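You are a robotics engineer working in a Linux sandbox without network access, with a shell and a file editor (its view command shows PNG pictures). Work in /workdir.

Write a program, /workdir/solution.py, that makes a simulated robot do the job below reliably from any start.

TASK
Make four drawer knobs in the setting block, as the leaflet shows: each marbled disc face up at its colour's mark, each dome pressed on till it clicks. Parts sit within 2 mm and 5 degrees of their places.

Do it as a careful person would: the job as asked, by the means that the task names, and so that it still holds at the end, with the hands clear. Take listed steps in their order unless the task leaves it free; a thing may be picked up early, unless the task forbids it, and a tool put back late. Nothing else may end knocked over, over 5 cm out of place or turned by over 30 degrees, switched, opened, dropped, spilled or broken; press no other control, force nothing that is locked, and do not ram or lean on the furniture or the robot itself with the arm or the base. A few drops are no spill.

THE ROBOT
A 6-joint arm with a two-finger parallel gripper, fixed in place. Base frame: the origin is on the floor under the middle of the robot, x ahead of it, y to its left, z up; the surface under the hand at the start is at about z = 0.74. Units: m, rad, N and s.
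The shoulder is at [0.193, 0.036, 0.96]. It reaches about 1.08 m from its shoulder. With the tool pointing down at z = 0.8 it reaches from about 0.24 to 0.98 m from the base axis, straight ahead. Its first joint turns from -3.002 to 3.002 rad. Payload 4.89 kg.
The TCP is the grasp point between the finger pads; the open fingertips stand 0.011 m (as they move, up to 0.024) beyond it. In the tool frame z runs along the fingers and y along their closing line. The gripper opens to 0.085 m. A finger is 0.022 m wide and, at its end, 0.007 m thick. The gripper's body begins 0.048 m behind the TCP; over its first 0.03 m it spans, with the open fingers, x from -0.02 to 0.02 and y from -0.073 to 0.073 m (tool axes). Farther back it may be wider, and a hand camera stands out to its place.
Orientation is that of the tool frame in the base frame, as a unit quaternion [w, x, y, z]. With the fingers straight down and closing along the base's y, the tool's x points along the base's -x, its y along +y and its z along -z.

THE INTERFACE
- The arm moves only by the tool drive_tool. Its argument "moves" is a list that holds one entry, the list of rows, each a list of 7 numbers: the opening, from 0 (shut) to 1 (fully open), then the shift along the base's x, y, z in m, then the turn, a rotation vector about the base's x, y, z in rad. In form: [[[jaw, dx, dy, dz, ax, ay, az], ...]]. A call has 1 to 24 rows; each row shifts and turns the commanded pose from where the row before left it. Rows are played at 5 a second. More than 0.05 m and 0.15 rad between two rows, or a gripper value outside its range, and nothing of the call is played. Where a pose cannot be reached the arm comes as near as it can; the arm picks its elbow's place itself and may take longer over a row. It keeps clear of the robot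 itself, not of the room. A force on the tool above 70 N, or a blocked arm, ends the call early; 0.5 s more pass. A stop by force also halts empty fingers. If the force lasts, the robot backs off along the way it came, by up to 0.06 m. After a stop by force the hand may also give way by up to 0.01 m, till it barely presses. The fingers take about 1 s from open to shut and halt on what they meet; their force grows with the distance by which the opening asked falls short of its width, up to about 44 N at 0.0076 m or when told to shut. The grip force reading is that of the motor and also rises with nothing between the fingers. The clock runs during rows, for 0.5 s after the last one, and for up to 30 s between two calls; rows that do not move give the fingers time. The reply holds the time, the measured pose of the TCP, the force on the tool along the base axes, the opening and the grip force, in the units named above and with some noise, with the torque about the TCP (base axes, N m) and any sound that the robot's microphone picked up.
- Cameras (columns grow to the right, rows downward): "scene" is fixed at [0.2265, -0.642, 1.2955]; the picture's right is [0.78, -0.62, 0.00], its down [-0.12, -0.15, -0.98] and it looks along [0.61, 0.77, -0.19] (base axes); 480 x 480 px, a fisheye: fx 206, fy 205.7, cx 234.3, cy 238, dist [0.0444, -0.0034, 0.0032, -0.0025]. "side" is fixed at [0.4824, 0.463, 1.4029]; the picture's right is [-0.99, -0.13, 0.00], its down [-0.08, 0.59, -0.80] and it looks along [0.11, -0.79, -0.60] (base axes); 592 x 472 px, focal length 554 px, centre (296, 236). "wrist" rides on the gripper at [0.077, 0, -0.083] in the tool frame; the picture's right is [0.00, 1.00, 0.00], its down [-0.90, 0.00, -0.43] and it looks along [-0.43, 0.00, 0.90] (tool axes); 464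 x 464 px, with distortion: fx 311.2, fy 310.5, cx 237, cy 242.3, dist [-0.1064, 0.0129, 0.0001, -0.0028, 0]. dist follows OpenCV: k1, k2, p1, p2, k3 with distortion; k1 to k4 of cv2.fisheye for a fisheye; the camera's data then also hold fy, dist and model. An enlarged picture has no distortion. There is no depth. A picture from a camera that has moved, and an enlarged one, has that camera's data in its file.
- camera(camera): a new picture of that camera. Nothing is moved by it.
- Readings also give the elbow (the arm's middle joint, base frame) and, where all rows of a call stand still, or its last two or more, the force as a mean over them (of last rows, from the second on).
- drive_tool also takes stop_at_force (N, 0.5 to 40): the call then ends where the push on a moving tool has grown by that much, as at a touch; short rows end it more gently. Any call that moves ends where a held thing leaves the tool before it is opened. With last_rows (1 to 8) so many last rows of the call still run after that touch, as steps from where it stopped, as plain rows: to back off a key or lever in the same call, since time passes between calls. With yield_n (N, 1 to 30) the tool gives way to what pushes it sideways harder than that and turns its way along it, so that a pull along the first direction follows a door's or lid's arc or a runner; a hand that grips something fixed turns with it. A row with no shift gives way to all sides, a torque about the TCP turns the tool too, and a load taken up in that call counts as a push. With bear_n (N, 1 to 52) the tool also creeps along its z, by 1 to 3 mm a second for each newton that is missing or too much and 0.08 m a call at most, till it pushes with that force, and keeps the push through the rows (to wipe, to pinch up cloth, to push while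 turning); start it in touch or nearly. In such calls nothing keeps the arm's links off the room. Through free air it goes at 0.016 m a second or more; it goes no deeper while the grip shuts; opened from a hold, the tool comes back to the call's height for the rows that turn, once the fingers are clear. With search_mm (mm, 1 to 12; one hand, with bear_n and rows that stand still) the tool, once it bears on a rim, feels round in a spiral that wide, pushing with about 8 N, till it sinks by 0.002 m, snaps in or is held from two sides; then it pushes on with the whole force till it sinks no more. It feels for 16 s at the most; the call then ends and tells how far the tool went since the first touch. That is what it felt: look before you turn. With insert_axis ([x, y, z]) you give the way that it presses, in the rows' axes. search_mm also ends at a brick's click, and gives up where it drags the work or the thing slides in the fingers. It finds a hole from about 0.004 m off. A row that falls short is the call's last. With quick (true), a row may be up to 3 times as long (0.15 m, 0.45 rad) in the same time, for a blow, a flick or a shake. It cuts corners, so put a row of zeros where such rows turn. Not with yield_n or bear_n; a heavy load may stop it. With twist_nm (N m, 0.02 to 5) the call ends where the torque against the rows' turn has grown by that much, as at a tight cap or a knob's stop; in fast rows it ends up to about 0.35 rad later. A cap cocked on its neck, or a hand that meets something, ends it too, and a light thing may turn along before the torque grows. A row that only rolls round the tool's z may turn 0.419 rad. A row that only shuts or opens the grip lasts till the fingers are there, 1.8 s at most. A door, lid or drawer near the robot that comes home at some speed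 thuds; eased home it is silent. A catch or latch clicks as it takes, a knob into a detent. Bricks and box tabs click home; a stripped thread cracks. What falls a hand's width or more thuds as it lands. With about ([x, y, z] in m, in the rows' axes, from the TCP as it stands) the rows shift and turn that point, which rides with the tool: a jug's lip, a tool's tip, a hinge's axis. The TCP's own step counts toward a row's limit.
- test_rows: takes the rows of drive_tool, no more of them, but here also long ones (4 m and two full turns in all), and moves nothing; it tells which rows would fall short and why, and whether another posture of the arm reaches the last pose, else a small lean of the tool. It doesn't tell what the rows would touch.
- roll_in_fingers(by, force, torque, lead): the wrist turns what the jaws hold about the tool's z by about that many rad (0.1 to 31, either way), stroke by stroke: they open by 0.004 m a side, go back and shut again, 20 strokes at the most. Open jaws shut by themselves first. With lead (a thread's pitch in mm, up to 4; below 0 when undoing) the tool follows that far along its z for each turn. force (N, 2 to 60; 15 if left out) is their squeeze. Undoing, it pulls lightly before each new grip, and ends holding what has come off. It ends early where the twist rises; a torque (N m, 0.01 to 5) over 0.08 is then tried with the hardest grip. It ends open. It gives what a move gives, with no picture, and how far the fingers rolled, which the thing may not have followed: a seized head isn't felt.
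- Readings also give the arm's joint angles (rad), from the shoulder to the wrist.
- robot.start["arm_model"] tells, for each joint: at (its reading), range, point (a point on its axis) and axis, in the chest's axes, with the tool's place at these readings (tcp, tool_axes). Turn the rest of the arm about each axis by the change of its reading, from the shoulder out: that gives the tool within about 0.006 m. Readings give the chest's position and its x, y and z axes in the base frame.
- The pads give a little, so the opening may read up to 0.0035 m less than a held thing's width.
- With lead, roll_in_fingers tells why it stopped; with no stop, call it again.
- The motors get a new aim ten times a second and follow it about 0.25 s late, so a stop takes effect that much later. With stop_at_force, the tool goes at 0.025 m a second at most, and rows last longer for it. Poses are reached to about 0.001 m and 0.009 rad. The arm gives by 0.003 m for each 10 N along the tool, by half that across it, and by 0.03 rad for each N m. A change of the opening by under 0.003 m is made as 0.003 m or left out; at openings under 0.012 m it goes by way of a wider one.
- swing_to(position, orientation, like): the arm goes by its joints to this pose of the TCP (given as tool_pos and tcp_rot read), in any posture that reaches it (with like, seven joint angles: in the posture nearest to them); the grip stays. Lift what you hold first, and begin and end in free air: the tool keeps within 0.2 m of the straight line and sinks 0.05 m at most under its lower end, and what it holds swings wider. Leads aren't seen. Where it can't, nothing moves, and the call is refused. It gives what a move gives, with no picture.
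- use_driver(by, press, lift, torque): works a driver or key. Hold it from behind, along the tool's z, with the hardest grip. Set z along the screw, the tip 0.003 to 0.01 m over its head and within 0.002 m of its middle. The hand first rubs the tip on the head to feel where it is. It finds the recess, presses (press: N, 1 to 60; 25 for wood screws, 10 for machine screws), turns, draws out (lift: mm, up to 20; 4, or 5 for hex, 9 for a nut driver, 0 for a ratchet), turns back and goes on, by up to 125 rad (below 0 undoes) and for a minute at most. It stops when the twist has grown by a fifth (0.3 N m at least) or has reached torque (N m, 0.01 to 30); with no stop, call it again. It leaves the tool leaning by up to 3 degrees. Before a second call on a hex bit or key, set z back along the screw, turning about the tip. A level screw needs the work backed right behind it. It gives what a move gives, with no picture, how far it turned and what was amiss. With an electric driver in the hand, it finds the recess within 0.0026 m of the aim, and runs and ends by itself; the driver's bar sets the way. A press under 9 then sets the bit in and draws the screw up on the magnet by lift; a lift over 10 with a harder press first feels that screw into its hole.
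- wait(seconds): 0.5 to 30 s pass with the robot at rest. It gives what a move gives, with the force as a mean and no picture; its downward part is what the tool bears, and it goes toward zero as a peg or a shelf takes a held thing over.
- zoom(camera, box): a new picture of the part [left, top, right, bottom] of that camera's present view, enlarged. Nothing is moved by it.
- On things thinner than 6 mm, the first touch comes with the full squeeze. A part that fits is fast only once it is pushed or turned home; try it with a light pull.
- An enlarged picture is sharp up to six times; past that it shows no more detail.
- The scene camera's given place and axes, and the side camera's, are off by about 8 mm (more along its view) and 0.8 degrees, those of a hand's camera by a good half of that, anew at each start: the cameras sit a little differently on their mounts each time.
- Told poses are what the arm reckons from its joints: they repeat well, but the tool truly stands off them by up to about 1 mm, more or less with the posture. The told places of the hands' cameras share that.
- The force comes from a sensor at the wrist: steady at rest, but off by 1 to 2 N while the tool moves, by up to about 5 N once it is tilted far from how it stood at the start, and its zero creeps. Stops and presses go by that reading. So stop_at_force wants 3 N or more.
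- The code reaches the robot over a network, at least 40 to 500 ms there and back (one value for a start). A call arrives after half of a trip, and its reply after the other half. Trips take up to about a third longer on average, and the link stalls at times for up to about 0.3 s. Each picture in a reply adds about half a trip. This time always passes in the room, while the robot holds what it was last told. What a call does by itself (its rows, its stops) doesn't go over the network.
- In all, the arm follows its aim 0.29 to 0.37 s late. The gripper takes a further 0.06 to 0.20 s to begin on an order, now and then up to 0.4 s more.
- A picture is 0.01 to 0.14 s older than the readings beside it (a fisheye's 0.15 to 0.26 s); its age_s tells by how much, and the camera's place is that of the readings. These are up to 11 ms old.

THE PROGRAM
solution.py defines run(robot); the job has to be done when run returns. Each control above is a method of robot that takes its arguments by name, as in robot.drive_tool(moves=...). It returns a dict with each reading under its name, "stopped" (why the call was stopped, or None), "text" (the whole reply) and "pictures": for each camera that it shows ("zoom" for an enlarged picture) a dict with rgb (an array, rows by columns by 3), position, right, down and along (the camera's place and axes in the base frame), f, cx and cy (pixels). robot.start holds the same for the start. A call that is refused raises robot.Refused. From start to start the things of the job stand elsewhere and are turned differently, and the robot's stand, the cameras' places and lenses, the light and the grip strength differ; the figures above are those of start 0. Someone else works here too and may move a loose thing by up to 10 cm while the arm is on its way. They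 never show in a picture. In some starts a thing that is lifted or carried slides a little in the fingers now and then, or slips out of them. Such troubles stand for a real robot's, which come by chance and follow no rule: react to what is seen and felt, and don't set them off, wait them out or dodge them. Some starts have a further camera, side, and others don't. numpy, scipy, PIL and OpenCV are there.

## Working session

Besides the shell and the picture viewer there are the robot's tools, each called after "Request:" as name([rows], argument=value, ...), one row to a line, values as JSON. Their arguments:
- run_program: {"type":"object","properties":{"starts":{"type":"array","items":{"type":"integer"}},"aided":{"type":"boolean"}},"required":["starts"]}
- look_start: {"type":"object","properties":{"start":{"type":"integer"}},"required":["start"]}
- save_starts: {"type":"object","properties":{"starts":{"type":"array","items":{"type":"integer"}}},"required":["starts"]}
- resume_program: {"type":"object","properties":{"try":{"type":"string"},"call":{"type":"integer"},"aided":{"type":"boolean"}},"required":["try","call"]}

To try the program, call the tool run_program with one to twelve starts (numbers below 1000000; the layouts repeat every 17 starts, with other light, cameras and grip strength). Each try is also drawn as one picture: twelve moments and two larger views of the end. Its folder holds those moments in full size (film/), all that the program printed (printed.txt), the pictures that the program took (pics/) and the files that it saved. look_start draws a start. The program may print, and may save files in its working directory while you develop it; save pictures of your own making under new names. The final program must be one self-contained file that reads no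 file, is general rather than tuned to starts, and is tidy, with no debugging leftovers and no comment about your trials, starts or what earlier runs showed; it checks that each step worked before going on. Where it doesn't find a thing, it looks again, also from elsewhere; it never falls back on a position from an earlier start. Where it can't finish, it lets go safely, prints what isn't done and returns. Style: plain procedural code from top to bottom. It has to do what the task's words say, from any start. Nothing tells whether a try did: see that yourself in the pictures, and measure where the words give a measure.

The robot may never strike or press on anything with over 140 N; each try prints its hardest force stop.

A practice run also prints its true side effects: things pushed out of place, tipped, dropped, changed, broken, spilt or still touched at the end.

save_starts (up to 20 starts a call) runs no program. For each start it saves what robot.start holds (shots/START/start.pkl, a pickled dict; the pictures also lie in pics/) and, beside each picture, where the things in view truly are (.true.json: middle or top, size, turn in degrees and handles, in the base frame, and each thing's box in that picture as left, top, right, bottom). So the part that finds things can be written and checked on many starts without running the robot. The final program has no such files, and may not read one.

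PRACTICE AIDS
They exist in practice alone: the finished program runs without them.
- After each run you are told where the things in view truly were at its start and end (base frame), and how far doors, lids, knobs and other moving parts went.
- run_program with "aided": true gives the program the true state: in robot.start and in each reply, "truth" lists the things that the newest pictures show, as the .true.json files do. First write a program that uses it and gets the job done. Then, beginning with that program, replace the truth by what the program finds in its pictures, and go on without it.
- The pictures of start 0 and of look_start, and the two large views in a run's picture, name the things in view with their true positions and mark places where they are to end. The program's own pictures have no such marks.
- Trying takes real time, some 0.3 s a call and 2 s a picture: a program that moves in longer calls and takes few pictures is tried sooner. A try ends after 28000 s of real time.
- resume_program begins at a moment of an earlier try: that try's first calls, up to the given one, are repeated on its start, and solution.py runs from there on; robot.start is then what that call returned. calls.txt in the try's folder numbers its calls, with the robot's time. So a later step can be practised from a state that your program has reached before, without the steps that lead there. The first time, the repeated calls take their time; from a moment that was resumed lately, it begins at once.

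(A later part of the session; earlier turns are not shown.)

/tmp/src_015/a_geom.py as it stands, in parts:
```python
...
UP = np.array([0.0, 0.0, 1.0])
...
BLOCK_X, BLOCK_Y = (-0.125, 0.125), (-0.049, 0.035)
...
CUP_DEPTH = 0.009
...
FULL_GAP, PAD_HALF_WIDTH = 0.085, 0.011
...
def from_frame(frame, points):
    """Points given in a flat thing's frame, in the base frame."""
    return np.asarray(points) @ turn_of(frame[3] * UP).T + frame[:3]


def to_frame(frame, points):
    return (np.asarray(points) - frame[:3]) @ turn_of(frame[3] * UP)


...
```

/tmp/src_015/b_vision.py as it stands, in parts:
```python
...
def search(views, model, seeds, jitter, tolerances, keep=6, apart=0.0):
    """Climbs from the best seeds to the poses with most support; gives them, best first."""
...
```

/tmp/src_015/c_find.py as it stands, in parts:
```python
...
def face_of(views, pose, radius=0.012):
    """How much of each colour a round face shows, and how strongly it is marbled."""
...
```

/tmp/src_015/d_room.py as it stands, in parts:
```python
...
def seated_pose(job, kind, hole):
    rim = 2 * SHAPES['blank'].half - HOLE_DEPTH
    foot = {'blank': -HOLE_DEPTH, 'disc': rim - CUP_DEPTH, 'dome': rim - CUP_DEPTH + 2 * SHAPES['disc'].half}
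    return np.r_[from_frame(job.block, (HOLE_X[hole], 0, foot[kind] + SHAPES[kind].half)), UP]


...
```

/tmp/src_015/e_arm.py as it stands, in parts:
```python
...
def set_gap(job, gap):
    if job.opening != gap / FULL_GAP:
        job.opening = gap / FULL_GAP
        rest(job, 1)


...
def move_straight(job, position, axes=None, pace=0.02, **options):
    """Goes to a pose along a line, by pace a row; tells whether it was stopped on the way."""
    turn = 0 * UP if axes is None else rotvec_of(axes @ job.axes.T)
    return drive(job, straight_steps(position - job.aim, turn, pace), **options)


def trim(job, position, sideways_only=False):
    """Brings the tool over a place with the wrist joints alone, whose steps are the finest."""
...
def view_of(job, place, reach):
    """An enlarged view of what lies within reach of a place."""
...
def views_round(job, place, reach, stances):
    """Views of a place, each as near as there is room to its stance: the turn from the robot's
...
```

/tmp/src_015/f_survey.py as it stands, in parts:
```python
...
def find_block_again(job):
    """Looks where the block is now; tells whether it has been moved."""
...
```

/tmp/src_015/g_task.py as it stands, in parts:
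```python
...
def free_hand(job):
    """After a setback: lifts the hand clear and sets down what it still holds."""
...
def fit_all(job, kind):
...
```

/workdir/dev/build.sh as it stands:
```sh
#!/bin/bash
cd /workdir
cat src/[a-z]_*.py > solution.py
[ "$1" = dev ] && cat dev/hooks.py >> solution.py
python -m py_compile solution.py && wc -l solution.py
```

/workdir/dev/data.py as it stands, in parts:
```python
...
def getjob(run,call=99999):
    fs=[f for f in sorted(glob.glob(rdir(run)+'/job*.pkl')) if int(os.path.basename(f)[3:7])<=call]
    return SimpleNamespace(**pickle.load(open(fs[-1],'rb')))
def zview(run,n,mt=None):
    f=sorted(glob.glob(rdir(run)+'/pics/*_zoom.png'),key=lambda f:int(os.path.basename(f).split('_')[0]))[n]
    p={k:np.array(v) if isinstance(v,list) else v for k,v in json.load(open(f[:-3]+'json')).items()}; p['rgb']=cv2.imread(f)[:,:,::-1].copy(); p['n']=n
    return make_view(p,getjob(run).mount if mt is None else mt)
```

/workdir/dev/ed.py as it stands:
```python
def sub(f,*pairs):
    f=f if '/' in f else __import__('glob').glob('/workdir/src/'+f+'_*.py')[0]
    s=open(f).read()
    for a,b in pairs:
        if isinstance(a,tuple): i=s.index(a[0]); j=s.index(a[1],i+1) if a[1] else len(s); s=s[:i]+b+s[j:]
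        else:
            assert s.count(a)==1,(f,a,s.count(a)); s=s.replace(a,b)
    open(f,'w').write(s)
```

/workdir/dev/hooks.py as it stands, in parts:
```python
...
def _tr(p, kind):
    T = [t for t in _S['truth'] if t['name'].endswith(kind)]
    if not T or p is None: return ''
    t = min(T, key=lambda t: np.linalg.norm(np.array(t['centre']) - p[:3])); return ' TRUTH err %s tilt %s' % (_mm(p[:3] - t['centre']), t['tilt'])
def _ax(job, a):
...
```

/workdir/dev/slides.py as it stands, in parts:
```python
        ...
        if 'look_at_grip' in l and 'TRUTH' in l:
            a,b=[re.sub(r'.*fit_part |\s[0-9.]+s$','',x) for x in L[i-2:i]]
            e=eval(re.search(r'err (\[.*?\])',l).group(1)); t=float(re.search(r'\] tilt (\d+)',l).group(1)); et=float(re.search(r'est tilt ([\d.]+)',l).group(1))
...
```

```bash
cd /workdir && f() { sed -E 's/ [0-9.]+s$//; s/  +/ /g; s/TRUTH err/T/; s/, /,/g; s/runs.015_start//; s/.log.txt//' | cut -c1-150; }; grep -B2 "look_at_grip True" runs/015*/log.txt | grep -v '^--' | f; echo; grep -B9 "since the first" runs/015*/log.txt | grep "look_at_grip\|since\|touch" | f; echo; grep -B3 "inspect None" runs/015*/log.txt | f
```

```text
10-c104 fit_part [26] blank [-1.9,0.0,24.9] tilt 180.0 dir 0 0.79
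10-c104 fit_part [26] blank [-0.6,-0.0,23.7] tilt 179.7 dir 0 0.91
10:c104 look_at_grip True turn -12 lean [-0. -0.] T [-0.8,0.2,-0.5] tilt 1 est tilt 0.4
15-c173 fit_part [42] blank [10.7,0.1,19.2] tilt 120.0 dir 180 0.61
15-c173 fit_part [42] blank [9.0,0.0,18.6] tilt 137.0 dir 180 0.77
15:c173 look_at_grip True turn 46 lean [-0. -1.] T [0.9,0.3,0.0] tilt 59 est tilt 41.9
15-c212 fit_part [50] blank [5.7,0.5,26.0] tilt 150.0 dir 180 0.75
15-c212 fit_part [50] blank [4.0,0.5,28.1] tilt 151.5 dir 180 0.89
15:c212 look_at_grip True turn -13 lean [ -0. -30.] T [0.7,-0.9,-0.5] tilt 1 est tilt 1.4
16-c292 fit_part [64] disc [-1.4,-0.7,21.7] tilt 180.0 dir 0 0.76
16-c292 fit_part [64] disc [0.3,-0.4,18.8] tilt 179.1 dir 180 0.92
16:c292 look_at_grip True turn -17 lean [-0. 0.] T [-0.5,-0.7,-0.0] tilt 0 est tilt 1.1
2-c66 fit_part [18] blank [0.0,0.7,24.8] tilt 180.0 dir 0 0.69
2-c66 fit_part [18] blank [-1.2,0.7,25.0] tilt 175.3 dir 0 0.93
2:c66 look_at_grip True turn -15 lean [-0. 0.] T [0.5,1.4,-0.5] tilt 6 est tilt 4.7
2-c103 fit_part [26] blank [0.9,0.6,25.8] tilt 180.0 dir 0 0.79
2-c103 fit_part [26] blank [-0.3,0.6,26.6] tilt 176.4 dir 0 0.90
2:c103 look_at_grip True turn -14 lean [0. 1.] T [0.1,1.7,-1.4] tilt 4 est tilt 3.0
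7-c222 fit_part [48] disc [1.7,-0.4,21.3] tilt 180.0 dir 0 0.79
7-c222 fit_part [48] disc [1.5,-0.4,22.0] tilt 178.6 dir 180 0.96
7:c222 look_at_grip True turn -10 lean [ 0. -0.] T [-0.9,0.4,1.1] tilt 0 est tilt 0.9
9-c184 fit_part [42] blank [2.2,0.0,24.5] tilt 180.0 dir 0 0.63
9-c184 fit_part [42] blank [-0.0,0.1,26.6] tilt 179.9 dir 180 0.86
9:c184 look_at_grip True turn -10 lean [0. 0.] T [-0.5,0.4,-1.1] tilt 0 est tilt 0.1
9-c273 fit_part [58] disc [0.8,-0.4,21.5] tilt 180.0 dir 0 0.77
9-c273 fit_part [58] disc [0.4,-0.3,22.6] tilt 178.9 dir 180 0.95
9:c273 look_at_grip True turn -15 lean [ 0. -0.] T [-0.9,1.0,-0.1] tilt 0 est tilt 0.7

13-c100 look_at_grip False turn -8 lean [ 0. -0.] T [-0.2,1.0,-0.1] tilt 0 est tilt 0.2
13-c104 drv [566.1,-312.0,812.4] [-0.5,0.5,-0.1] gap 0.0389 stopped in row 6: touch 
13:c105 TEXT [566.0,-312.0,799.4] [-0.4,-0.1,0.4] ['the tool went since the first touch: [-0.0001,0.0002,-0.0131]','stopped in row 5: it sank and bear
14-c178 look_at_grip False turn -11 lean [-0. 37.] T [-0.7,-0.5,0.1] tilt 1 est tilt 0.0
14-c185 drv [570.1,-279.0,814.1] [0.7,-1.8,0.1] gap 0.0384 stopped in row 6: touch 
14:c186 TEXT [569.7,-279.4,800.7] [0.6,2.3,9.0] ['the tool went since the first touch: [-0.0006,-0.0006,-0.0006]']
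15-c212 look_at_grip True turn -13 lean [ -0. -30.] T [0.7,-0.9,-0.5] tilt 1 est tilt 1.4
15-c216 drv [623.5,-291.1,813.1] [0.9,-0.7,-1.3] gap 0.0385 stopped in row 7: touch 
15:c217 TEXT [624.2,-290.1,800.0] [-0.1,-1.4,0.0] ['the tool went since the first touch: [0.0007,0.0005,0.0]','stopped in row 5: it sank and bears aga
9-c143 look_at_grip False turn -15 lean [ 0. -0.] T [0.3,0.2,-1.7] tilt 1 est tilt 0.5
9-c147 drv [550.8,-337.7,810.7] [1.0,-0.7,-0.4] gap 0.0384 stopped in row 8: touch 
9:c148 TEXT [551.9,-337.4,797.9] [0.7,-1.3,1.7] ['the tool went since the first touch: [0.0012,0.0004,-0.0001]','stopped in row 5: it sank and bears a

12-c207 spot_parts [45,46] disc 743,-155,763 t5 0.89 | 826,-73,761 t3 0.87 | 703,-197,761 t4 0.81 | 785,-114,762 t15 0.76 | 886,-113,757 t32 0.48 | 74
12-c207 look_over 689,-196,759
12-c213 fit_part [47,48] blank [686.6,-194.8,751.7] tilt 98.2 dir 141 0.36 T [67.6,128.2,-23.3] tilt 0 hover -19.1
12:c213 inspect None
--
15-c178 drv [428.1,-284.3,777.5] [0.0,-0.2,0.0] gap 0.038 stopped in row 13: touch 
15-c180 put_down [432.0,-288.9,757.7] tilt 0.2 dir -69turn -12 lean [ 0. -43.]
15-c187 fit_part [43,44] blank [441.0,-307.9,758.8] tilt 77.2 dir 81 0.33 T [-2.0,-6.9,4.8] tilt 59 hover 0.8
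15:c187 inspect None
```

```bash
cd /workdir && python - <<'E'
import sys; sys.path.insert(0,'/workdir/dev')
from ed import sub
sub('g',("    wanted = min(0.9 * np.ptp(wall), 0.0075)\n","    wanted, best_depth = min(0.9 * np.ptp(wall), 0.0075), {'blank': 0.009, 'disc': 0.0037, 'dome': 0}[kind]\n"),
("(-30 if kind == 'blank' else 30) * depth)","30 * abs(depth - best_depth))"),
("'disc': CUP_DEPTH + 0.002, 'dome': 0.0012","'disc': CUP_DEPTH + 0.004, 'dome': 0.0012"),
('''    move_straight(job, entry + 0.015 * UP, axes, 0.006)
    if not move_straight(job, entry + 0.003 * UP, pace=0.004, stop_at_force=4):
        trim(job, entry, sideways_only=True)
        move_straight(job, job.aim - (depth + 0.006) * UP,''','''    move_straight(job, entry + 0.015 * UP, axes, 0.006)
    if not move_straight(job, entry + (0.003 - min(depth, 0)) * UP, pace=0.004, stop_at_force=4):
        trim(job, entry, sideways_only=True)
        move_straight(job, job.aim - (max(depth, 0) + 0.006) * UP,'''),
('''    job.held = part.kind
''','''    job.held = part.kind
    x, y, z = to_frame(job.block, pose[:3])
    if part.kind == 'disc' and 0 < z < 0.006 and abs(y) < 0.038 and abs(x) < BLOCK_X[1]:
        clear_of_cups = from_frame(job.block, (x, math.copysign(0.038, y), z + 0.0008))
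        move_straight(job, job.aim + clear_of_cups - pose[:3], pace=0.002, stop_at_force=5)
'''),
('''def run(robot):''','''def check_result(job):
    """Lifts the hand well clear, and strikes off any disc whose colour does not show in its cup."""
    free_hand(job)
    with contextlib.suppress(Setback):
        set_gap(job, FULL_GAP)
        find_block_again(job)
        view = view_of(job, job.block[:3], 0.14)
        for hole, colour in enumerate(job.colours):
            if ('disc', hole) in job.done and face_of([view], seated_pose(job, 'disc', hole))[0][colour] < 0.01:
                job.done.remove(('disc', hole))


def run(robot):'''),
('''            fit_all(job, kind)
        free_hand(job)
''','''            fit_all(job, kind)
        check_result(job)
'''))
E
cat > /tmp/t.py <<'E'
exec(open('dev/sets.py').read())
# colour through the domes, from the last look_into of each dome
for f in sorted(glob.glob('runs/015*/log.txt')):
    run=os.path.dirname(f).split('/')[-1]; job=getjob(run); out=[]
    for l in open(f):
        m=re.search(r'fit_part \[(\d+)\] blank',l)
        if m: n=int(m.group(1))
        m=re.search(r"DONE \('dome', (\d)",l)
        if m:
            h=int(m.group(1)); s,mb=face_of([zview(run,n)],seated_pose(job,'disc',h)); out.append('%s %.2f %.1f'%(job.colours[h],s[job.colours[h]],mb))
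    print(run,sorted(out))
E
python /tmp/t.py
```

```text
015_start10 ['gold 0.00 0.6', 'pink 0.41 0.6', 'purple 0.40 0.6', 'teal 0.35 0.6']
015_start12 ['gold 0.00 0.7', 'pink 0.60 0.6', 'purple 0.25 0.6', 'teal 0.10 0.5']
015_start13 ['gold 0.00 0.7', 'pink 0.46 0.6', 'purple 0.29 0.6', 'teal 0.44 0.6']
015_start14 ['gold 0.00 0.7', 'pink 0.61 0.7', 'purple 0.23 0.6', 'teal 0.00 0.6']
015_start15 ['gold 0.00 0.7', 'pink 0.47 0.6', 'purple 0.47 0.6', 'teal 0.47 0.6']
015_start16 ['gold 0.00 0.6', 'pink 0.45 0.6', 'purple 0.16 0.5', 'teal 0.00 0.5']
015_start2 ['gold 0.00 0.7', 'pink 0.36 0.7', 'purple 0.56 0.6', 'teal 0.63 0.6']
015_start4 ['gold 0.00 0.6', 'pink 0.29 0.6', 'purple 0.46 0.6', 'teal 0.59 0.6']
015_start6 ['gold 0.00 0.6', 'pink 0.43 0.6', 'purple 0.57 0.6', 'teal 0.58 0.6']
015_start7 ['gold 0.00 0.7', 'pink 0.57 0.7', 'purple 0.61 0.6', 'teal 0.59 0.6']
015_start8 ['gold 0.05 0.7', 'pink 0.60 0.6', 'purple 0.18 0.6', 'teal 0.02 0.6']
015_start9 ['gold 0.00 0.6', 'pink 0.20 0.6', 'purple 0.54 0.6', 'teal 0.66 0.5']
```

```bash
cd /workdir && python - <<'E'
import sys; sys.path.insert(0,'/workdir/dev')
from ed import sub
sub('g',(('def check_result','def run('),'''def stand_clear(job):
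    free_hand(job)
    with contextlib.suppress(Setback, job.robot.Refused):
        set_gap(job, FULL_GAP)
        views_round(job, job.block[:3], 0.14, ((0, 0.28, 0.35, 0.05),))


'''),("        check_result(job)","        stand_clear(job)"))
E
cat > dev/sum.sh <<'E'
#!/bin/bash
# sum.sh RUN : one line per start
for d in $(ls -dv /workdir/runs/$1_start*); do f=$d/log.txt; echo -n "${d##*start}: "; for k in "since the first:bear" "sweep_rim:sweep" "look_at_grip True:slid" "inspect None:none" "find_block_again:again" "out of reach:oor" "put_down>:put" "SETBACK:SB" "DONE:done" "snap:snap" "thud:thud"; do n=$(grep -c "${k%%:*}" $f); [ $n != 0 ] && echo -n "${k##*:} $n, "; done; echo "last $(tail -1 $f | cut -d' ' -f1)"; done
E
chmod +x dev/sum.sh; dev/build.sh dev
```

```text
1729 solution.py
```

Request:
run_program(starts=[17,18,20,22,28,33,35,37,39,40,42,50], aided=true)

```text
start 17: the program ran to its end; ended at 775 s after 575 calls; force stops 0; side effects: none; picture: runs/016_start17/film.png
truly, at the start (base frame, m): knob setting block middle [0.604, -0.298, 0.756], turned -99.0 degrees; brass knob blank middle [0.887, -0.057, 0.766], turned -135.0 degrees; teal marbled disc middle [0.746, -0.089, 0.76], turned -135.0 degrees; brass knob blank middle [0.842, -0.101, 0.766], turned -135.0 degrees; purple marbled disc middle [0.829, -0.008, 0.76], turned -85.0 degrees; brass knob blank middle [0.798, -0.145, 0.766], turned -135.0 degrees; pink marbled disc middle [0.705, -0.13, 0.76], turned -35.0 degrees; brass knob blank middle [0.753, -0.189, 0.766], turned -135.0 degrees; gold marbled disc middle [0.787, -0.049, 0.76], turned 15.0 degrees; clear dome middle [0.442, -0.401, 0.757], turned 78.0 degrees; clear dome middle [0.315, -0.518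, 0.757], turned 114.0 degrees; clear dome middle [0.467, -0.501, 0.757], turned -88.0 degrees; clear dome middle [0.401, -0.547, 0.763], turned 24.0 degrees
truly, at the end (base frame, m): knob setting block middle [0.604, -0.298, 0.756], turned -99.0 degrees; brass knob blank middle [0.617, -0.269, 0.775], turned -163.0 degrees; teal marbled disc middle [0.627, -0.207, 0.784], turned -147.0 degrees; brass knob blank middle [0.607, -0.33, 0.775], turned -165.0 degrees; purple marbled disc middle [0.617, -0.268, 0.784], turned -119.0 degrees; brass knob blank middle [0.598, -0.392, 0.775], turned -167.0 degrees; pink marbled disc middle [0.608, -0.33, 0.784], turned -50.0 degrees; brass knob blank middle [0.626, -0.207, 0.775], turned -135.0 degrees; gold marbled disc middle [0.598, -0.391, 0.784], turned -24.0 degrees; clear dome middle [0.617, -0.269, 0.795], turned 48.0 degrees; clear dome middle [0.598, -0.392, 0.795], turned 144.0 degrees; clear dome middle [0.607, -0.33, 0.795], turned -68.0 degrees; clear dome middle [0.626, -0.207, 0.795], turned 137.0 degrees; knob leaflet middle [0.844, -0.427, 0.873], turned -124.0 degrees; blanks board middle [0.793, -0.096, 0.75], turned -135.0 degrees; dome board middle [0.404, -0.488, 0.749], turned -126.0 degrees
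All four knobs are made.

start 18: the program ran to its end; ended at 978 s after 657 calls; force stops 0; side effects: none; picture: runs/016_start18/film.png
truly, at the start (base frame, m): knob setting block middle [0.594, -0.304, 0.756], turned 27.0 degrees; brass knob blank middle [0.884, -0.051, 0.766], turned -135.0 degrees; teal marbled disc middle [0.743, -0.084, 0.76], turned -135.0 degrees; brass knob blank middle [0.872, -0.128, 0.754], turned 114.0 degrees; purple marbled disc middle [0.825, -0.002, 0.76], turned -85.0 degrees; brass knob blank middle [0.795, -0.139, 0.766], turned -135.0 degrees; pink marbled disc middle [0.702, -0.125, 0.76], turned -35.0 degrees; brass knob blank middle [0.751, -0.184, 0.766], turned -135.0 degrees; gold marbled disc middle [0.784, -0.043, 0.76], turned 15.0 degrees; clear dome middle [0.4, -0.427, 0.766], turned -138.0 degrees; clear dome middle [0.282, -0.54, 0.757], turned 165.0 degrees; clear dome middle [0.466, -0.578, 0.748], turned 144.0 degrees; clear dome middle [0.386, -0.59, 0.755], turned -177.0 degrees; dome board middle [0.381, -0.495, 0.749], turned -138.0 degrees
truly, at the end (base frame, m): knob setting block middle [0.594, -0.304, 0.756], turned 27.0 degrees; brass knob blank middle [0.508, -0.34, 0.775], turned -174.0 degrees; teal marbled disc middle [0.507, -0.341, 0.784], turned -172.0 degrees; brass knob blank middle [0.673, -0.255, 0.775], turned 138.0 degrees; purple marbled disc middle [0.564, -0.312, 0.784], turned -103.0 degrees; brass knob blank middle [0.564, -0.312, 0.775], turned -165.0 degrees; pink marbled disc middle [0.619, -0.283, 0.784], turned -48.0 degrees; brass knob blank middle [0.618, -0.283, 0.775], turned -144.0 degrees; gold marbled disc middle [0.673, -0.255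, 0.784], turned -83.0 degrees; clear dome middle [0.618, -0.283, 0.795], turned -108.0 degrees; clear dome middle [0.508, -0.34, 0.795], turned -164.0 degrees; clear dome middle [0.673, -0.255, 0.795], turned -105.0 degrees; clear dome middle [0.564, -0.312, 0.795], turned -164.0 degrees; knob leaflet middle [0.813, -0.414, 0.873], turned -135.0 degrees; dome board middle [0.381, -0.495, 0.749], turned -138.0 degrees; blanks board middle [0.793, -0.092, 0.75], turned -136.0 degrees
All four knobs are made.

start 20: the program ran to its end; ended at 1054 s after 671 calls; force stops 0; side effects: none; picture: runs/016_start20/film.png
truly, at the start (base frame, m): knob setting block middle [0.39, -0.56, 0.756], turned -83.0 degrees; brass knob blank middle [0.678, -0.612, 0.766], turned 178.0 degrees; teal marbled disc middle [0.558, -0.532, 0.76], turned 178.0 degrees; brass knob blank middle [0.616, -0.61, 0.766], turned 178.0 degrees; purple marbled disc middle [0.673, -0.536, 0.76], turned -132.0 degrees; brass knob blank middle [0.553, -0.608, 0.766], turned 178.0 degrees; pink marbled disc middle [0.5, -0.531, 0.76], turned -82.0 degrees; brass knob blank middle [0.491, -0.607, 0.766], turned 178.0 degrees; gold marbled disc middle [0.615, -0.534, 0.76], turned -32.0 degrees; clear dome middle [0.088, -0.537, 0.766], turned 177.0 degrees; clear dome middle [-0.019, -0.525, 0.763], turned 172.0 degrees; clear dome middle [0.136, -0.636, 0.757], turned 171.0 degrees; clear dome middle [0.011, -0.624, 0.763], turned 94.0 degrees; blanks board middle [0.585, -0.571, 0.75], turned 178.0 degrees; knob leaflet middle [0.28, -0.831, 0.873], turned -176.0 degrees
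truly, at the end (base frame, m): knob setting block middle [0.39, -0.56, 0.756], turned -83.0 degrees; brass knob blank middle [0.41, -0.652, 0.775], turned 157.0 degrees; teal marbled disc middle [0.387, -0.467, 0.784], turned -169.0 degrees; brass knob blank middle [0.402, -0.59, 0.775], turned 169.0 degrees; purple marbled disc middle [0.393, -0.529, 0.784], turned -147.0 degrees; brass knob blank middle [0.386, -0.467, 0.775], turned 158.0 degrees; pink marbled disc middle [0.403, -0.59, 0.784], turned -73.0 degrees; brass knob blank middle [0.394, -0.529, 0.775], turned 180.0 degrees; gold marbled disc middle [0.411, -0.651, 0.784], turned -54.0 degrees; clear dome middle [0.41, -0.652, 0.795], turned -153.0 degrees; clear dome middle [0.402, -0.59, 0.795], turned 125.0 degrees; clear dome middle [0.386, -0.467, 0.795], turned -159.0 degrees; clear dome middle [0.394, -0.529, 0.795], turned 65.0 degrees; blanks board middle [0.585, -0.571, 0.75], turned 178.0 degrees; knob leaflet middle [0.28, -0.831, 0.873], turned -176.0 degrees; dome board middle [0.027, -0.573, 0.749], turned 177.0 degrees
All four knobs are made.

start 22: the program ran to its end; ended at 1331 s after 749 calls; force stops 0; side effects: none; picture: runs/016_start22/film.png
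truly, at the start (base frame, m): knob setting block middle [0.547, -0.32, 0.756], turned -146.0 degrees; brass knob blank middle [0.848, -0.083, 0.766], turned -135.0 degrees; teal marbled disc middle [0.707, -0.116, 0.76], turned -135.0 degrees; brass knob blank middle [0.804, -0.127, 0.766], turned -135.0 degrees; purple marbled disc middle [0.789, -0.034, 0.76], turned -85.0 degrees; brass knob blank middle [0.76, -0.172, 0.766], turned -135.0 degrees; pink marbled disc middle [0.667, -0.157, 0.76], turned -35.0 degrees; brass knob blank middle [0.74, -0.248, 0.757], turned -67.0 degrees; gold marbled disc middle [0.748, -0.075, 0.76], turned 15.0 degrees; clear dome middle [0.334, -0.396, 0.757], turned -134.0 degrees; clear dome middle [0.275, -0.544, 0.763], turned 151.0 degrees; clear dome middle [0.398, -0.465, 0.762], turned -156.0 degrees; clear dome middle [0.447, -0.565, 0.748], turned 39.0 degrees; clean stir stick middle [0.236, -0.792, 0.839], turned -114.0 degrees; clean stir stick middle [0.278, -0.788, 0.839], turned 126.0 degrees; dome board middle [0.333, -0.52, 0.749], turned -123.0 degrees
truly, at the end (base frame, m): knob setting block middle [0.547, -0.32, 0.756], turned -146.0 degrees; brass knob blank middle [0.628, -0.275, 0.775], turned -156.0 degrees; teal marbled disc middle [0.629, -0.275, 0.784], turned -141.0 degrees; brass knob blank middle [0.474, -0.378, 0.775], turned 177.0 degrees; purple marbled disc middle [0.577, -0.309, 0.784], turned -118.0 degrees; brass knob blank middle [0.526, -0.343, 0.775], turned -165.0 degrees; pink marbled disc middle [0.525, -0.343, 0.784], turned -41.0 degrees; brass knob blank middle [0.577, -0.309, 0.775], turned -67.0 degrees; gold marbled disc middle [0.474, -0.378, 0.784], turned -25.0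 degrees; clear dome middle [0.526, -0.343, 0.795], turned -115.0 degrees; clear dome middle [0.474, -0.378, 0.795], turned -136.0 degrees; clear dome middle [0.577, -0.309, 0.795], turned -114.0 degrees; clear dome middle [0.628, -0.275, 0.795], turned 95.0 degrees; knob leaflet middle [0.706, -0.561, 0.873], turned -136.0 degrees; dome board middle [0.333, -0.52, 0.749], turned -123.0 degrees; blanks board middle [0.755, -0.123, 0.75], turned -135.0 degrees
Trying again: the part slipped from the fingers.
All four knobs are made.

start 28: the program ran to its end; ended at 1354 s after 856 calls; force stops 0; side effects: none; picture: runs/016_start28/film.png
truly, at the start (base frame, m): knob setting block middle [0.626, -0.314, 0.756], turned -133.0 degrees; brass knob blank middle [0.96, -0.105, 0.754], turned 4.0 degrees; teal marbled disc middle [0.779, -0.119, 0.76], turned -135.0 degrees; brass knob blank middle [0.875, -0.13, 0.766], turned -135.0 degrees; purple marbled disc middle [0.861, -0.037, 0.76], turned -85.0 degrees; brass knob blank middle [0.831, -0.175, 0.766], turned -135.0 degrees; pink marbled disc middle [0.738, -0.16, 0.76], turned -35.0 degrees; brass knob blank middle [0.786, -0.219, 0.766], turned -135.0 degrees; gold marbled disc middle [0.82, -0.078, 0.76], turned 15.0 degrees; clear dome middle [0.47, -0.466, 0.757], turned 97.0 degrees; clear dome middle [0.291, -0.536, 0.754], turned -27.0 degrees; clear dome middle [0.499, -0.566, 0.754], turned -131.0 degrees; clear dome middle [0.422, -0.606, 0.757], turned 170.0 degrees
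truly, at the end (base frame, m): knob setting block middle [0.625, -0.314, 0.756], turned -133.0 degrees; brass knob blank middle [0.652, -0.297, 0.775], turned -54.0 degrees; teal marbled disc middle [0.695, -0.252, 0.784], turned -147.0 degrees; brass knob blank middle [0.695, -0.252, 0.775], turned -107.0 degrees; purple marbled disc middle [0.652, -0.296, 0.784], turned -121.0 degrees; brass knob blank middle [0.61, -0.342, 0.775], turned -151.0 degrees; pink marbled disc middle [0.61, -0.342, 0.784], turned -49.0 degrees; brass knob blank middle [0.568, -0.387, 0.775], turned -168.0 degrees; gold marbled disc middle [0.568, -0.387, 0.784], turned -17.0 degrees; clear dome middle [0.652, -0.297, 0.795], turned 77.0 degrees; clear dome middle [0.568, -0.387, 0.795], turned -14.0 degrees; clear dome middle [0.695, -0.252, 0.795], turned -109.0 degrees; clear dome middle [0.61, -0.342, 0.795], turned -160.0 degrees; knob leaflet middle [0.755, -0.539, 0.873], turned -133.0 degrees; blanks board middle [0.826, -0.125, 0.75], turned -135.0 degrees; dome board middle [0.419, -0.531, 0.749], turned -141.0 degrees
truly, parts that move: gold bottle lid turns from 0 (shut) to 150 (open) degrees: 0 at the start, 0 to 0 on the way, 0 at the end
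Trying again: the part slipped from the fingers.
Trying again: the part slipped from the fingers.
Trying again: the part slipped from the fingers.
Trying again: the part slipped from the fingers.
Trying again: the part slipped from the fingers.
Trying again: the part slipped from the fingers.
All four knobs are made.

start 33: the program ran to its end; ended at 1269 s after 884 calls; force stops 0; side effects: none; picture: runs/016_start33/film.png
truly, at the start (base frame, m): knob setting block middle [0.559, 0.204, 0.756], turned -16.0 degrees; brass knob blank middle [0.607, 0.579, 0.766], turned -89.0 degrees; teal marbled disc middle [0.533, 0.455, 0.76], turned -89.0 degrees; brass knob blank middle [0.608, 0.517, 0.766], turned -89.0 degrees; purple marbled disc middle [0.531, 0.571, 0.76], turned -39.0 degrees; brass knob blank middle [0.636, 0.455, 0.766], turned 109.0 degrees; pink marbled disc middle [0.534, 0.397, 0.76], turned 11.0 degrees; brass knob blank middle [0.61, 0.391, 0.766], turned -89.0 degrees; gold marbled disc middle [0.532, 0.513, 0.76], turned 61.0 degrees; clear dome middle [0.429, 0.019, 0.748], turned -150.0 degrees; clear dome middle [0.394, -0.101, 0.748], turned 88.0 degrees; clear dome middle [0.583, 0.0, 0.763], turned 3.0 degrees; clear dome middle [0.542, -0.087, 0.757], turned 94.0 degrees; knob leaflet middle [0.829, 0.255, 0.873], turned -84.0 degrees; dome board middle [0.534, -0.069, 0.749], turned -106.0 degrees
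truly, at the end (base frame, m): knob setting block middle [0.558, 0.205, 0.756], turned -16.0 degrees; brass knob blank middle [0.591, 0.204, 0.775], turned -121.0 degrees; teal marbled disc middle [0.472, 0.239, 0.784], turned -117.0 degrees; brass knob blank middle [0.65, 0.187, 0.775], turned -119.0 degrees; purple marbled disc middle [0.531, 0.221, 0.784], turned -69.0 degrees; brass knob blank middle [0.531, 0.221, 0.775], turned -73.0 degrees; pink marbled disc middle [0.591, 0.204, 0.784], turned -2.0 degrees; brass knob blank middle [0.472, 0.238, 0.775], turned -100.0 degrees; gold marbled disc middle [0.65, 0.187, 0.784], turned 19.0 degrees; clear dome middle [0.65, 0.187, 0.795], turned -76.0 degrees; clear dome middle [0.591, 0.204, 0.795], turned 27.0 degrees; clear dome middle [0.531, 0.221, 0.795], turned 85.0 degrees; clear dome middle [0.472, 0.238, 0.795], turned 134.0 degrees; knob leaflet middle [0.829, 0.255, 0.873], turned -84.0 degrees; dome board middle [0.535, -0.07, 0.749], turned -106.0 degrees; blanks board middle [0.57, 0.485, 0.75], turned -89.0 degrees
truly, parts that move: gold bottle lid turns from 0 (shut) to 150 (open) degrees: 0 at the start, 0 to 0 on the way, 0 at the end; berry bottle lid turns from 0 (shut) to 150 (open) degrees: 0 at the start, 0 to 0 on the way, 0 at the end
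Trying again: the part slipped from the fingers.
Trying again: the part slipped from the fingers.
Trying again: the dome slid in the fingers.
All four knobs are made.

start 35: the program ran to its end; ended at 933 s after 650 calls; force stops 0; side effects: none; picture: runs/016_start35/film.png
truly, at the start (base frame, m): knob setting block middle [0.594, -0.304, 0.756], turned 27.0 degrees; brass knob blank middle [0.884, -0.051, 0.766], turned -135.0 degrees; teal marbled disc middle [0.743, -0.084, 0.76], turned -135.0 degrees; brass knob blank middle [0.872, -0.128, 0.754], turned 114.0 degrees; purple marbled disc middle [0.825, -0.002, 0.76], turned -85.0 degrees; brass knob blank middle [0.795, -0.139, 0.766], turned -135.0 degrees; pink marbled disc middle [0.702, -0.125, 0.76], turned -35.0 degrees; brass knob blank middle [0.751, -0.184, 0.766], turned -135.0 degrees; gold marbled disc middle [0.784, -0.043, 0.76], turned 15.0 degrees; clear dome middle [0.4, -0.427, 0.766], turned -138.0 degrees; clear dome middle [0.282, -0.54, 0.757], turned 165.0 degrees; clear dome middle [0.466, -0.578, 0.748], turned 144.0 degrees; clear dome middle [0.386, -0.59, 0.755], turned -177.0 degrees; dome board middle [0.381, -0.495, 0.749], turned -138.0 degrees
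truly, at the end (base frame, m): knob setting block middle [0.594, -0.304, 0.756], turned 27.0 degrees; brass knob blank middle [0.508, -0.34, 0.775], turned -174.0 degrees; teal marbled disc middle [0.508, -0.34, 0.784], turned -149.0 degrees; brass knob blank middle [0.673, -0.255, 0.775], turned 159.0 degrees; purple marbled disc middle [0.562, -0.312, 0.784], turned -121.0 degrees; brass knob blank middle [0.618, -0.283, 0.775], turned -157.0 degrees; pink marbled disc middle [0.618, -0.283, 0.784], turned -26.0 degrees; brass knob blank middle [0.563, -0.312, 0.775], turned -165.0 degrees; gold marbled disc middle [0.673, -0.255, 0.784], turned 3.0 degrees; clear dome middle [0.618, -0.283, 0.795], turned -108.0 degrees; clear dome middle [0.508, -0.34, 0.795], turned -165.0 degrees; clear dome middle [0.673, -0.255, 0.795], turned -79.0 degrees; clear dome middle [0.563, -0.312, 0.795], turned -164.0 degrees; knob leaflet middle [0.813, -0.414, 0.873], turned -135.0 degrees; dome board middle [0.381, -0.495, 0.749], turned -138.0 degrees; blanks board middle [0.791, -0.09, 0.75], turned -135.0 degrees
All four knobs are made.

start 37: the program ran to its end; ended at 909 s after 667 calls; force stops 0; side effects: none; picture: runs/016_start37/film.png
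truly, at the start (base frame, m): knob setting block middle [0.39, -0.56, 0.756], turned -83.0 degrees; brass knob blank middle [0.678, -0.612, 0.766], turned 178.0 degrees; teal marbled disc middle [0.557, -0.532, 0.76], turned 178.0 degrees; brass knob blank middle [0.616, -0.61, 0.766], turned 178.0 degrees; purple marbled disc middle [0.673, -0.536, 0.76], turned -132.0 degrees; brass knob blank middle [0.553, -0.608, 0.766], turned 178.0 degrees; pink marbled disc middle [0.499, -0.531, 0.76], turned -82.0 degrees; brass knob blank middle [0.49, -0.607, 0.766], turned 178.0 degrees; gold marbled disc middle [0.615, -0.534, 0.76], turned -32.0 degrees; clear dome middle [0.088, -0.537, 0.766], turned 177.0 degrees; clear dome middle [-0.019, -0.525, 0.763], turned 172.0 degrees; clear dome middle [0.136, -0.636, 0.757], turned 171.0 degrees; clear dome middle [0.011, -0.624, 0.763], turned 94.0 degrees
truly, at the end (base frame, m): knob setting block middle [0.39, -0.56, 0.756], turned -83.0 degrees; brass knob blank middle [0.402, -0.59, 0.775], turned 159.0 degrees; teal marbled disc middle [0.386, -0.467, 0.784], turned 164.0 degrees; brass knob blank middle [0.394, -0.528, 0.775], turned 167.0 degrees; purple marbled disc middle [0.394, -0.529, 0.784], turned -145.0 degrees; brass knob blank middle [0.386, -0.467, 0.775], turned 167.0 degrees; pink marbled disc middle [0.403, -0.59, 0.784], turned -81.0 degrees; brass knob blank middle [0.41, -0.651, 0.775], turned 168.0 degrees; gold marbled disc middle [0.41, -0.651, 0.784], turned -35.0 degrees; clear dome middle [0.41, -0.651, 0.795], turned -152.0 degrees; clear dome middle [0.402, -0.59, 0.795], turned 125.0 degrees; clear dome middle [0.386, -0.467, 0.795], turned -159.0 degrees; clear dome middle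 [0.394, -0.528, 0.795], turned 64.0 degrees; blanks board middle [0.585, -0.571, 0.75], turned 178.0 degrees; knob leaflet middle [0.28, -0.831, 0.873], turned -176.0 degrees; dome board middle [0.027, -0.573, 0.749], turned 177.0 degrees
All four knobs are made.

start 39: the program ran to its end; ended at 898 s after 656 calls; force stops 0; side effects: none; picture: runs/016_start39/film.png
truly, at the start (base frame, m): knob setting block middle [0.547, -0.319, 0.756], turned -146.0 degrees; brass knob blank middle [0.848, -0.083, 0.766], turned -135.0 degrees; teal marbled disc middle [0.708, -0.116, 0.76], turned -135.0 degrees; brass knob blank middle [0.804, -0.127, 0.766], turned -135.0 degrees; purple marbled disc middle [0.789, -0.034, 0.76], turned -85.0 degrees; brass knob blank middle [0.76, -0.171, 0.766], turned -135.0 degrees; pink marbled disc middle [0.667, -0.157, 0.76], turned -35.0 degrees; brass knob blank middle [0.741, -0.248, 0.757], turned -67.0 degrees; gold marbled disc middle [0.748, -0.075, 0.76], turned 15.0 degrees; clear dome middle [0.334, -0.395, 0.757], turned -134.0 degrees; clear dome middle [0.275, -0.544, 0.763], turned 151.0 degrees; clear dome middle [0.398, -0.465, 0.762], turned -156.0 degrees; clear dome middle [0.447, -0.565, 0.748], turned 39.0 degrees; blanks board middle [0.755, -0.122, 0.75], turned -135.0 degrees
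truly, at the end (base frame, m): knob setting block middle [0.547, -0.319, 0.756], turned -146.0 degrees; brass knob blank middle [0.628, -0.275, 0.775], turned -154.0 degrees; teal marbled disc middle [0.629, -0.274, 0.784], turned -156.0 degrees; brass knob blank middle [0.526, -0.343, 0.775], turned -166.0 degrees; purple marbled disc middle [0.578, -0.309, 0.784], turned -121.0 degrees; brass knob blank middle [0.474, -0.378, 0.775], turned -175.0 degrees; pink marbled disc middle [0.525, -0.343, 0.784], turned -58.0 degrees; brass knob blank middle [0.577, -0.309, 0.775], turned -67.0 degrees; gold marbled disc middle [0.474, -0.379, 0.784], turned -33.0 degrees; clear dome middle [0.526, -0.343, 0.795], turned -114.0 degrees; clear dome middle [0.628, -0.275, 0.795], turned -136.0 degrees; clear dome middle [0.577, -0.309, 0.795], turned -112.0 degrees; clear dome middle [0.474, -0.378, 0.795], turned 79.0 degrees; knob leaflet middle [0.706, -0.561, 0.873], turned -136.0 degrees; dome board middle [0.333, -0.519, 0.749], turned -123.0 degrees; blanks board middle [0.755, -0.122, 0.75], turned -135.0 degrees
All four knobs are made.

start 40: the program ran to its end; ended at 952 s after 655 calls; force stops 0; side effects: none; picture: runs/016_start40/film.png
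truly, at the start (base frame, m): knob setting block middle [0.655, 0.131, 0.756], turned -7.0 degrees; brass knob blank middle [0.712, 0.524, 0.766], turned -88.0 degrees; teal marbled disc middle [0.641, 0.398, 0.76], turned -88.0 degrees; brass knob blank middle [0.715, 0.462, 0.766], turned -88.0 degrees; purple marbled disc middle [0.636, 0.514, 0.76], turned -38.0 degrees; brass knob blank middle [0.717, 0.399, 0.766], turned -88.0 degrees; pink marbled disc middle [0.643, 0.34, 0.76], turned 12.0 degrees; brass knob blank middle [0.72, 0.336, 0.766], turned -88.0 degrees; gold marbled disc middle [0.639, 0.456, 0.76], turned 62.0 degrees; clear dome middle [0.617, -0.083, 0.762], turned 165.0 degrees; clear dome middle [0.633, -0.165, 0.763], turned 160.0 degrees; clear dome middle [0.739, -0.082, 0.756], turned 53.0 degrees; clear dome middle [0.795, -0.177, 0.748], turned -35.0 degrees; dome board middle [0.67, -0.108, 0.749], turned -77.0 degrees
truly, at the end (base frame, m): knob setting block middle [0.655, 0.131, 0.756], turned -7.0 degrees; brass knob blank middle [0.749, 0.128, 0.775], turned -129.0 degrees; teal marbled disc middle [0.563, 0.15, 0.784], turned -101.0 degrees; brass knob blank middle [0.626, 0.142, 0.775], turned -118.0 degrees; purple marbled disc middle [0.625, 0.141, 0.784], turned -86.0 degrees; brass knob blank middle [0.564, 0.15, 0.775], turned -117.0 degrees; pink marbled disc middle [0.687, 0.135, 0.784], turned 33.0 degrees; brass knob blank middle [0.687, 0.135, 0.775], turned -109.0 degrees; gold marbled disc middle [0.748, 0.128, 0.784], turned 34.0 degrees; clear dome middle [0.687, 0.135, 0.795], turned -103.0 degrees; clear dome middle [0.626, 0.142, 0.795], turned -163.0 degrees; clear dome middle [0.564, 0.15, 0.795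], turned 35.0 degrees; clear dome middle [0.749, 0.128, 0.795], turned -161.0 degrees; knob leaflet middle [0.92, 0.235, 0.873], turned -94.0 degrees; dome board middle [0.67, -0.108, 0.749], turned -77.0 degrees; blanks board middle [0.678, 0.429, 0.75], turned -88.0 degrees
truly, parts that move: berry bottle lid turns from 0 (shut) to 150 (open) degrees: 0 at the start, 0 to 0 on the way, 0 at the end
Trying again: the dome is no longer where it was.
All four knobs are made.

start 42: the program ran to its end; ended at 1067 s after 712 calls; force stops 0; side effects: none; picture: runs/016_start42/film.png
truly, at the start (base frame, m): knob setting block middle [0.757, 0.067, 0.756], turned -99.0 degrees; brass knob blank middle [0.874, 0.454, 0.754], turned -162.0 degrees; teal marbled disc middle [0.743, 0.313, 0.76], turned -90.0 degrees; brass knob blank middle [0.819, 0.373, 0.766], turned -90.0 degrees; purple marbled disc middle [0.743, 0.429, 0.76], turned -40.0 degrees; brass knob blank middle [0.819, 0.31, 0.766], turned -90.0 degrees; pink marbled disc middle [0.743, 0.255, 0.76], turned 10.0 degrees; brass knob blank middle [0.819, 0.248, 0.766], turned -90.0 degrees; gold marbled disc middle [0.743, 0.371, 0.76], turned 60.0 degrees; clear dome middle [0.76, -0.124, 0.757], turned -26.0 degrees; clear dome middle [0.783, -0.232, 0.757], turned 87.0 degrees; clear dome middle [0.898, -0.132, 0.748], turned 74.0 degrees; clear dome middle [0.834, -0.297, 0.757], turned 7.0 degrees; blanks board middle [0.781, 0.342, 0.75], turned -90.0 degrees
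truly, at the end (base frame, m): knob setting block middle [0.757, 0.067, 0.756], turned -99.0 degrees; brass knob blank middle [0.78, 0.158, 0.775], turned 52.0 degrees; teal marbled disc middle [0.78, 0.158, 0.784], turned -109.0 degrees; brass knob blank middle [0.76, 0.035, 0.775], turned -120.0 degrees; purple marbled disc middle [0.77, 0.096, 0.784], turned -72.0 degrees; brass knob blank middle [0.75, -0.027, 0.775], turned -139.0 degrees; pink marbled disc middle [0.761, 0.035, 0.784], turned 2.0 degrees; brass knob blank middle [0.77, 0.096, 0.775], turned -101.0 degrees; gold marbled disc middle [0.749, -0.026, 0.784], turned 23.0 degrees; clear dome middle [0.77, 0.096, 0.795], turned -36.0 degrees; clear dome middle [0.76, 0.035, 0.795], turned 97.0 degrees; clear dome middle [0.78, 0.158, 0.795], turned 47.0 degrees; clear dome middle [0.75, -0.027, 0.795], turned 27.0 degrees; knob leaflet middle [1.041, 0.158, 0.873], turned -109.0 degrees; blanks board middle [0.781, 0.342, 0.75], turned -90.0 degrees; dome board middle [0.78, -0.214, 0.749], turned -86.0 degrees
Trying again: the dome was not gripped as planned.
All four knobs are made.

start 50: the program ran to its end; ended at 1367 s after 791 calls; force stops 0; side effects: none; picture: runs/016_start50/film.png
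truly, at the start (base frame, m): knob setting block middle [0.559, 0.204, 0.756], turned -16.0 degrees; brass knob blank middle [0.607, 0.579, 0.766], turned -89.0 degrees; teal marbled disc middle [0.533, 0.455, 0.76], turned -89.0 degrees; brass knob blank middle [0.608, 0.517, 0.766], turned -89.0 degrees; purple marbled disc middle [0.531, 0.571, 0.76], turned -39.0 degrees; brass knob blank middle [0.636, 0.455, 0.766], turned 109.0 degrees; pink marbled disc middle [0.534, 0.397, 0.76], turned 11.0 degrees; brass knob blank middle [0.61, 0.391, 0.766], turned -89.0 degrees; gold marbled disc middle [0.532, 0.513, 0.76], turned 61.0 degrees; clear dome middle [0.429, 0.019, 0.748], turned -150.0 degrees; clear dome middle [0.394, -0.101, 0.748], turned 88.0 degrees; clear dome middle [0.583, 0.0, 0.763], turned 3.0 degrees; clear dome middle [0.542, -0.087, 0.757], turned 94.0 degrees; dome board middle [0.534, -0.069, 0.749], turned -106.0 degrees; knob leaflet middle [0.829, 0.255, 0.873], turned -84.0 degrees
truly, at the end (base frame, m): knob setting block middle [0.559, 0.204, 0.756], turned -16.0 degrees; brass knob blank middle [0.591, 0.204, 0.775], turned -119.0 degrees; teal marbled disc middle [0.472, 0.238, 0.784], turned -115.0 degrees; brass knob blank middle [0.651, 0.187, 0.775], turned -121.0 degrees; purple marbled disc middle [0.532, 0.221, 0.784], turned -69.0 degrees; brass knob blank middle [0.472, 0.238, 0.775], turned 88.0 degrees; pink marbled disc middle [0.591, 0.204, 0.784], turned -7.0 degrees; brass knob blank middle [0.531, 0.221, 0.775], turned -99.0 degrees; gold marbled disc middle [0.651, 0.187, 0.784], turned 20.0 degrees; clear dome middle [0.591, 0.204, 0.795], turned -52.0 degrees; clear dome middle [0.651, 0.187, 0.795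], turned 29.0 degrees; clear dome middle [0.531, 0.221, 0.795], turned 82.0 degrees; clear dome middle [0.472, 0.238, 0.795], turned 134.0 degrees; knob leaflet middle [0.829, 0.255, 0.873], turned -84.0 degrees; dome board middle [0.534, -0.069, 0.749], turned -106.0 degrees; blanks board middle [0.57, 0.485, 0.75], turned -89.0 degrees
truly, parts that move: gold bottle lid turns from 0 (shut) to 150 (open) degrees: 0 at the start, 0 to 0 on the way, 0 at the end; berry bottle lid turns from 0 (shut) to 150 (open) degrees: 0 at the start, 0 to 0 on the way, 0 at the end
Trying again: the dome was not gripped as planned.
All four knobs are made.
```

```bash
cd /workdir; dev/sum.sh 016
```

```text
17: bear 1, done 12, snap 4, last c570
18: bear 1, slid 2, put 2, done 12, snap 4, last c652
20: oor 8, put 1, done 12, snap 4, last c666
22: put 4, SB 1, done 12, snap 4, last c744
28: bear 1, slid 4, put 4, SB 6, done 12, snap 4, last c851
33: bear 3, slid 2, put 7, SB 3, done 12, snap 4, last c879
35: bear 1, slid 1, put 2, done 12, snap 4, last c645
37: bear 1, oor 8, put 1, done 12, snap 4, last c662
39: put 2, done 12, snap 4, last c651
40: put 2, SB 1, done 12, snap 4, last c650
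42: slid 1, put 3, SB 1, done 12, snap 4, last c707
50: slid 1, none 6, put 4, SB 1, done 12, snap 4, last c786
```

```bash
cd /workdir && cp -r src /tmp/src_016; f() { sed -E 's/ [0-9.]+s$//; s/  +/ /g; s/TRUTH err/T/; s/, /,/g; s/runs.016_start//; s/.log.txt//; s/; the commanded.*//' | cut -c1-${1:-150}; }; grep "reach_for \[\|left the tool\|DONE\|inspect\|put_down \[" runs/016_start28/log.txt | f | grep -B1 -A1 "left the tool" | grep -v '^--'; echo; grep -B2 "inspect None" runs/016_start50/log.txt | f 130| grep -v '^--'; grep "look_over\|SETBACK" runs/016_start50/log.txt | f | tail -18
```

```text
c53 reach_for [875.5,-130.6,791.0] turn -1 lean [0. 0.] grip [0.0,0.0,24.6] tilt 180.0 dir 0 seatable True
c59 drv [875.2,-130.3,807.4] [0.1,0.3,-0.4] gap 0.0047 stopped in row 5: the held thing left the tool
c73 inspect ('[831.4,-174.7,766.2] tilt 0.0 dir 0',3)
c75 reach_for [831.4,-174.7,790.8] turn 13 lean [0. 0.] grip [0.0,0.0,24.6] tilt 180.0 dir 0 seatable True
c86 drv [818.9,-198.4,845.2] [0.7,0.5,-0.2] gap 0.0 stopped in row 5: the held thing left the tool
c100 inspect ('[787.0,-219.2,766.2] tilt 0.0 dir 0',3)
c102 reach_for [787.0,-219.2,790.8] turn -13 lean [0. 0.] grip [0.0,0.0,24.6] tilt 180.0 dir 0 seatable True
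c113 drv [747.5,-195.6,831.9] [0.3,-0.1,-0.2] gap 0.0 stopped in row 6: the held thing left the tool
c127 inspect ('[787.5,-218.7,766.0] tilt 0.0 dir 0',3)
c209 reach_for [875.7,-129.6,792.0] turn 9 lean [0. 0.] grip [0.0,0.0,25.6] tilt 180.0 dir 0 seatable True
c220 drv [820.5,-221.4,833.6] [0.0,-0.5,-0.6] gap 0.0 stopped in row 9: the held thing left the tool
c234 inspect ('[868.9,-184.0,764.3] tilt 108.7 dir -42',1)
c239 reach_for [878.3,-192.5,774.9] turn -29 lean [ 0. 11.] grip [10.3,0.0,12.9] tilt 82.5 dir 180 seatable False
c251 drv [725.9,-234.2,824.8] [-0.1,-1.0,0.2] gap 0.0 stopped in row 12: the held thing left the tool
c265 inspect ('[810.7,-242.2,764.4] tilt 109.1 dir -45',1)
c289 reach_for [507.8,-253.7,774.1] turn -10 lean [ 0. 37.] grip [4.0,0.0,25.8] tilt 157.5 dir 180 seatable True
c297 drv [613.6,-210.4,834.4] [-0.4,-1.8,0.0] gap 0.0 stopped in row 12: the held thing left the tool
c311 inspect ('[603.8,-238.1,757.4] tilt 180.0 dir -180',0)

c623 fit_part [121,122,123] dome [448.7,-83.1,743.4] tilt 122.7 dir 166 0.41 T [94.7,-150.1,-4.6] tilt 180 hover -15.6
c623 fit_part [121,122,123] dome [453.7,-83.0,744.2] tilt 56.9 dir -13 0.25 T [99.7,-150.0,-3.8] tilt 180 hover -17.2
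c623 inspect None
c632 fit_part [124,125,126] dome [458.1,-47.9,747.4] tilt 118.8 dir 164 0.35 T [104.1,-114.9,-0.6] tilt 180 hover -12.6
c632 fit_part [124,125,126] dome [458.8,-49.6,751.9] tilt 55.9 dir -8 0.23 T [104.8,-116.6,3.9] tilt 180 hover -8.4
c632 inspect None
c641 fit_part [127,128,129] dome [438.7,-112.5,746.1] tilt 122.3 dir 165 0.43 T [84.7,-179.5,-1.9] tilt 180 hover -13.0
c641 fit_part [127,128,129] dome [442.0,-114.4,746.7] tilt 57.3 dir -17 0.28 T [88.0,-181.4,-1.3] tilt 180 hover -14.8
c641 inspect None
c647 look_over 661,-273,761 | 630,-7,762 | 605,-97,757 | 591,-152,753
c653 fit_part [132,133] dome [657.3,-278.4,755.4] tilt 55.5 dir -1 0.41 T [303.3,-345.4,7.4] tilt 180 hover -2.8
c653 inspect None
c659 fit_part [134,135] dome [632.2,-16.1,747.7] tilt 58.3 dir -16 0.42 T [-18.8,-203.1,-47.3] tilt 0 hover -10.6
c659 inspect None
c668 fit_part [136,137,138] dome [598.2,-91.6,765.9] tilt 59.1 dir -16 0.38 T [-52.8,-278.6,-29.1] tilt 0 hover -1.2
c668 fit_part [136,137,138] dome [594.8,-90.1,764.9] tilt 121.7 dir 169 0.20 T [-56.2,-277.1,-30.1] tilt 0 hover 0.0
c668 inspect None
c276 look_over 533,513,761 | 532,571,756
c313 look_over> disc[571.6,484.3,739.9]
c320 look_over 533,572,761
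c358 look_over> dome[535.9,-70.4,739.9]
c365 look_over 431,18,753 | 584,-1,763 | 396,-102,753 | 543,-88,757 | 454,-70,763 | 476,8,760 | 441,-111,763 | 522,-199,762
c388 SETBACK in pick_up the dome was not gripped as planned
c389 look_over> dome[430.6,17.9,739.9]
c397 look_over 395,-102,751 | 584,-1,762 | 355,66,753 | 543,-88,756
c503 look_over> dome[535.3,-70.3,739.9]
c510 look_over 543,-88,757 | 584,-1,760 | 454,-71,759 | 445,-100,765 | 435,-135,764
c556 look_over> dome[535.1,-70.3,739.9]
c563 look_over 587,1,757 | 440,-122,761 | 454,-64,769
c607 look_over> dome[535.2,-70.4,739.9]
c614 look_over 449,-90,761 | 459,-54,754 | 438,-120,768 | 521,-201,760
c641 look_over> dome[674.0,-90.8,739.9]
c647 look_over 661,-273,761 | 630,-7,762 | 605,-97,757 | 591,-152,753
c668 look_over> dome[397.0,-49.9,739.9]
c675 look_over 355,66,751 | 482,31,754 | 470,-16,753
```

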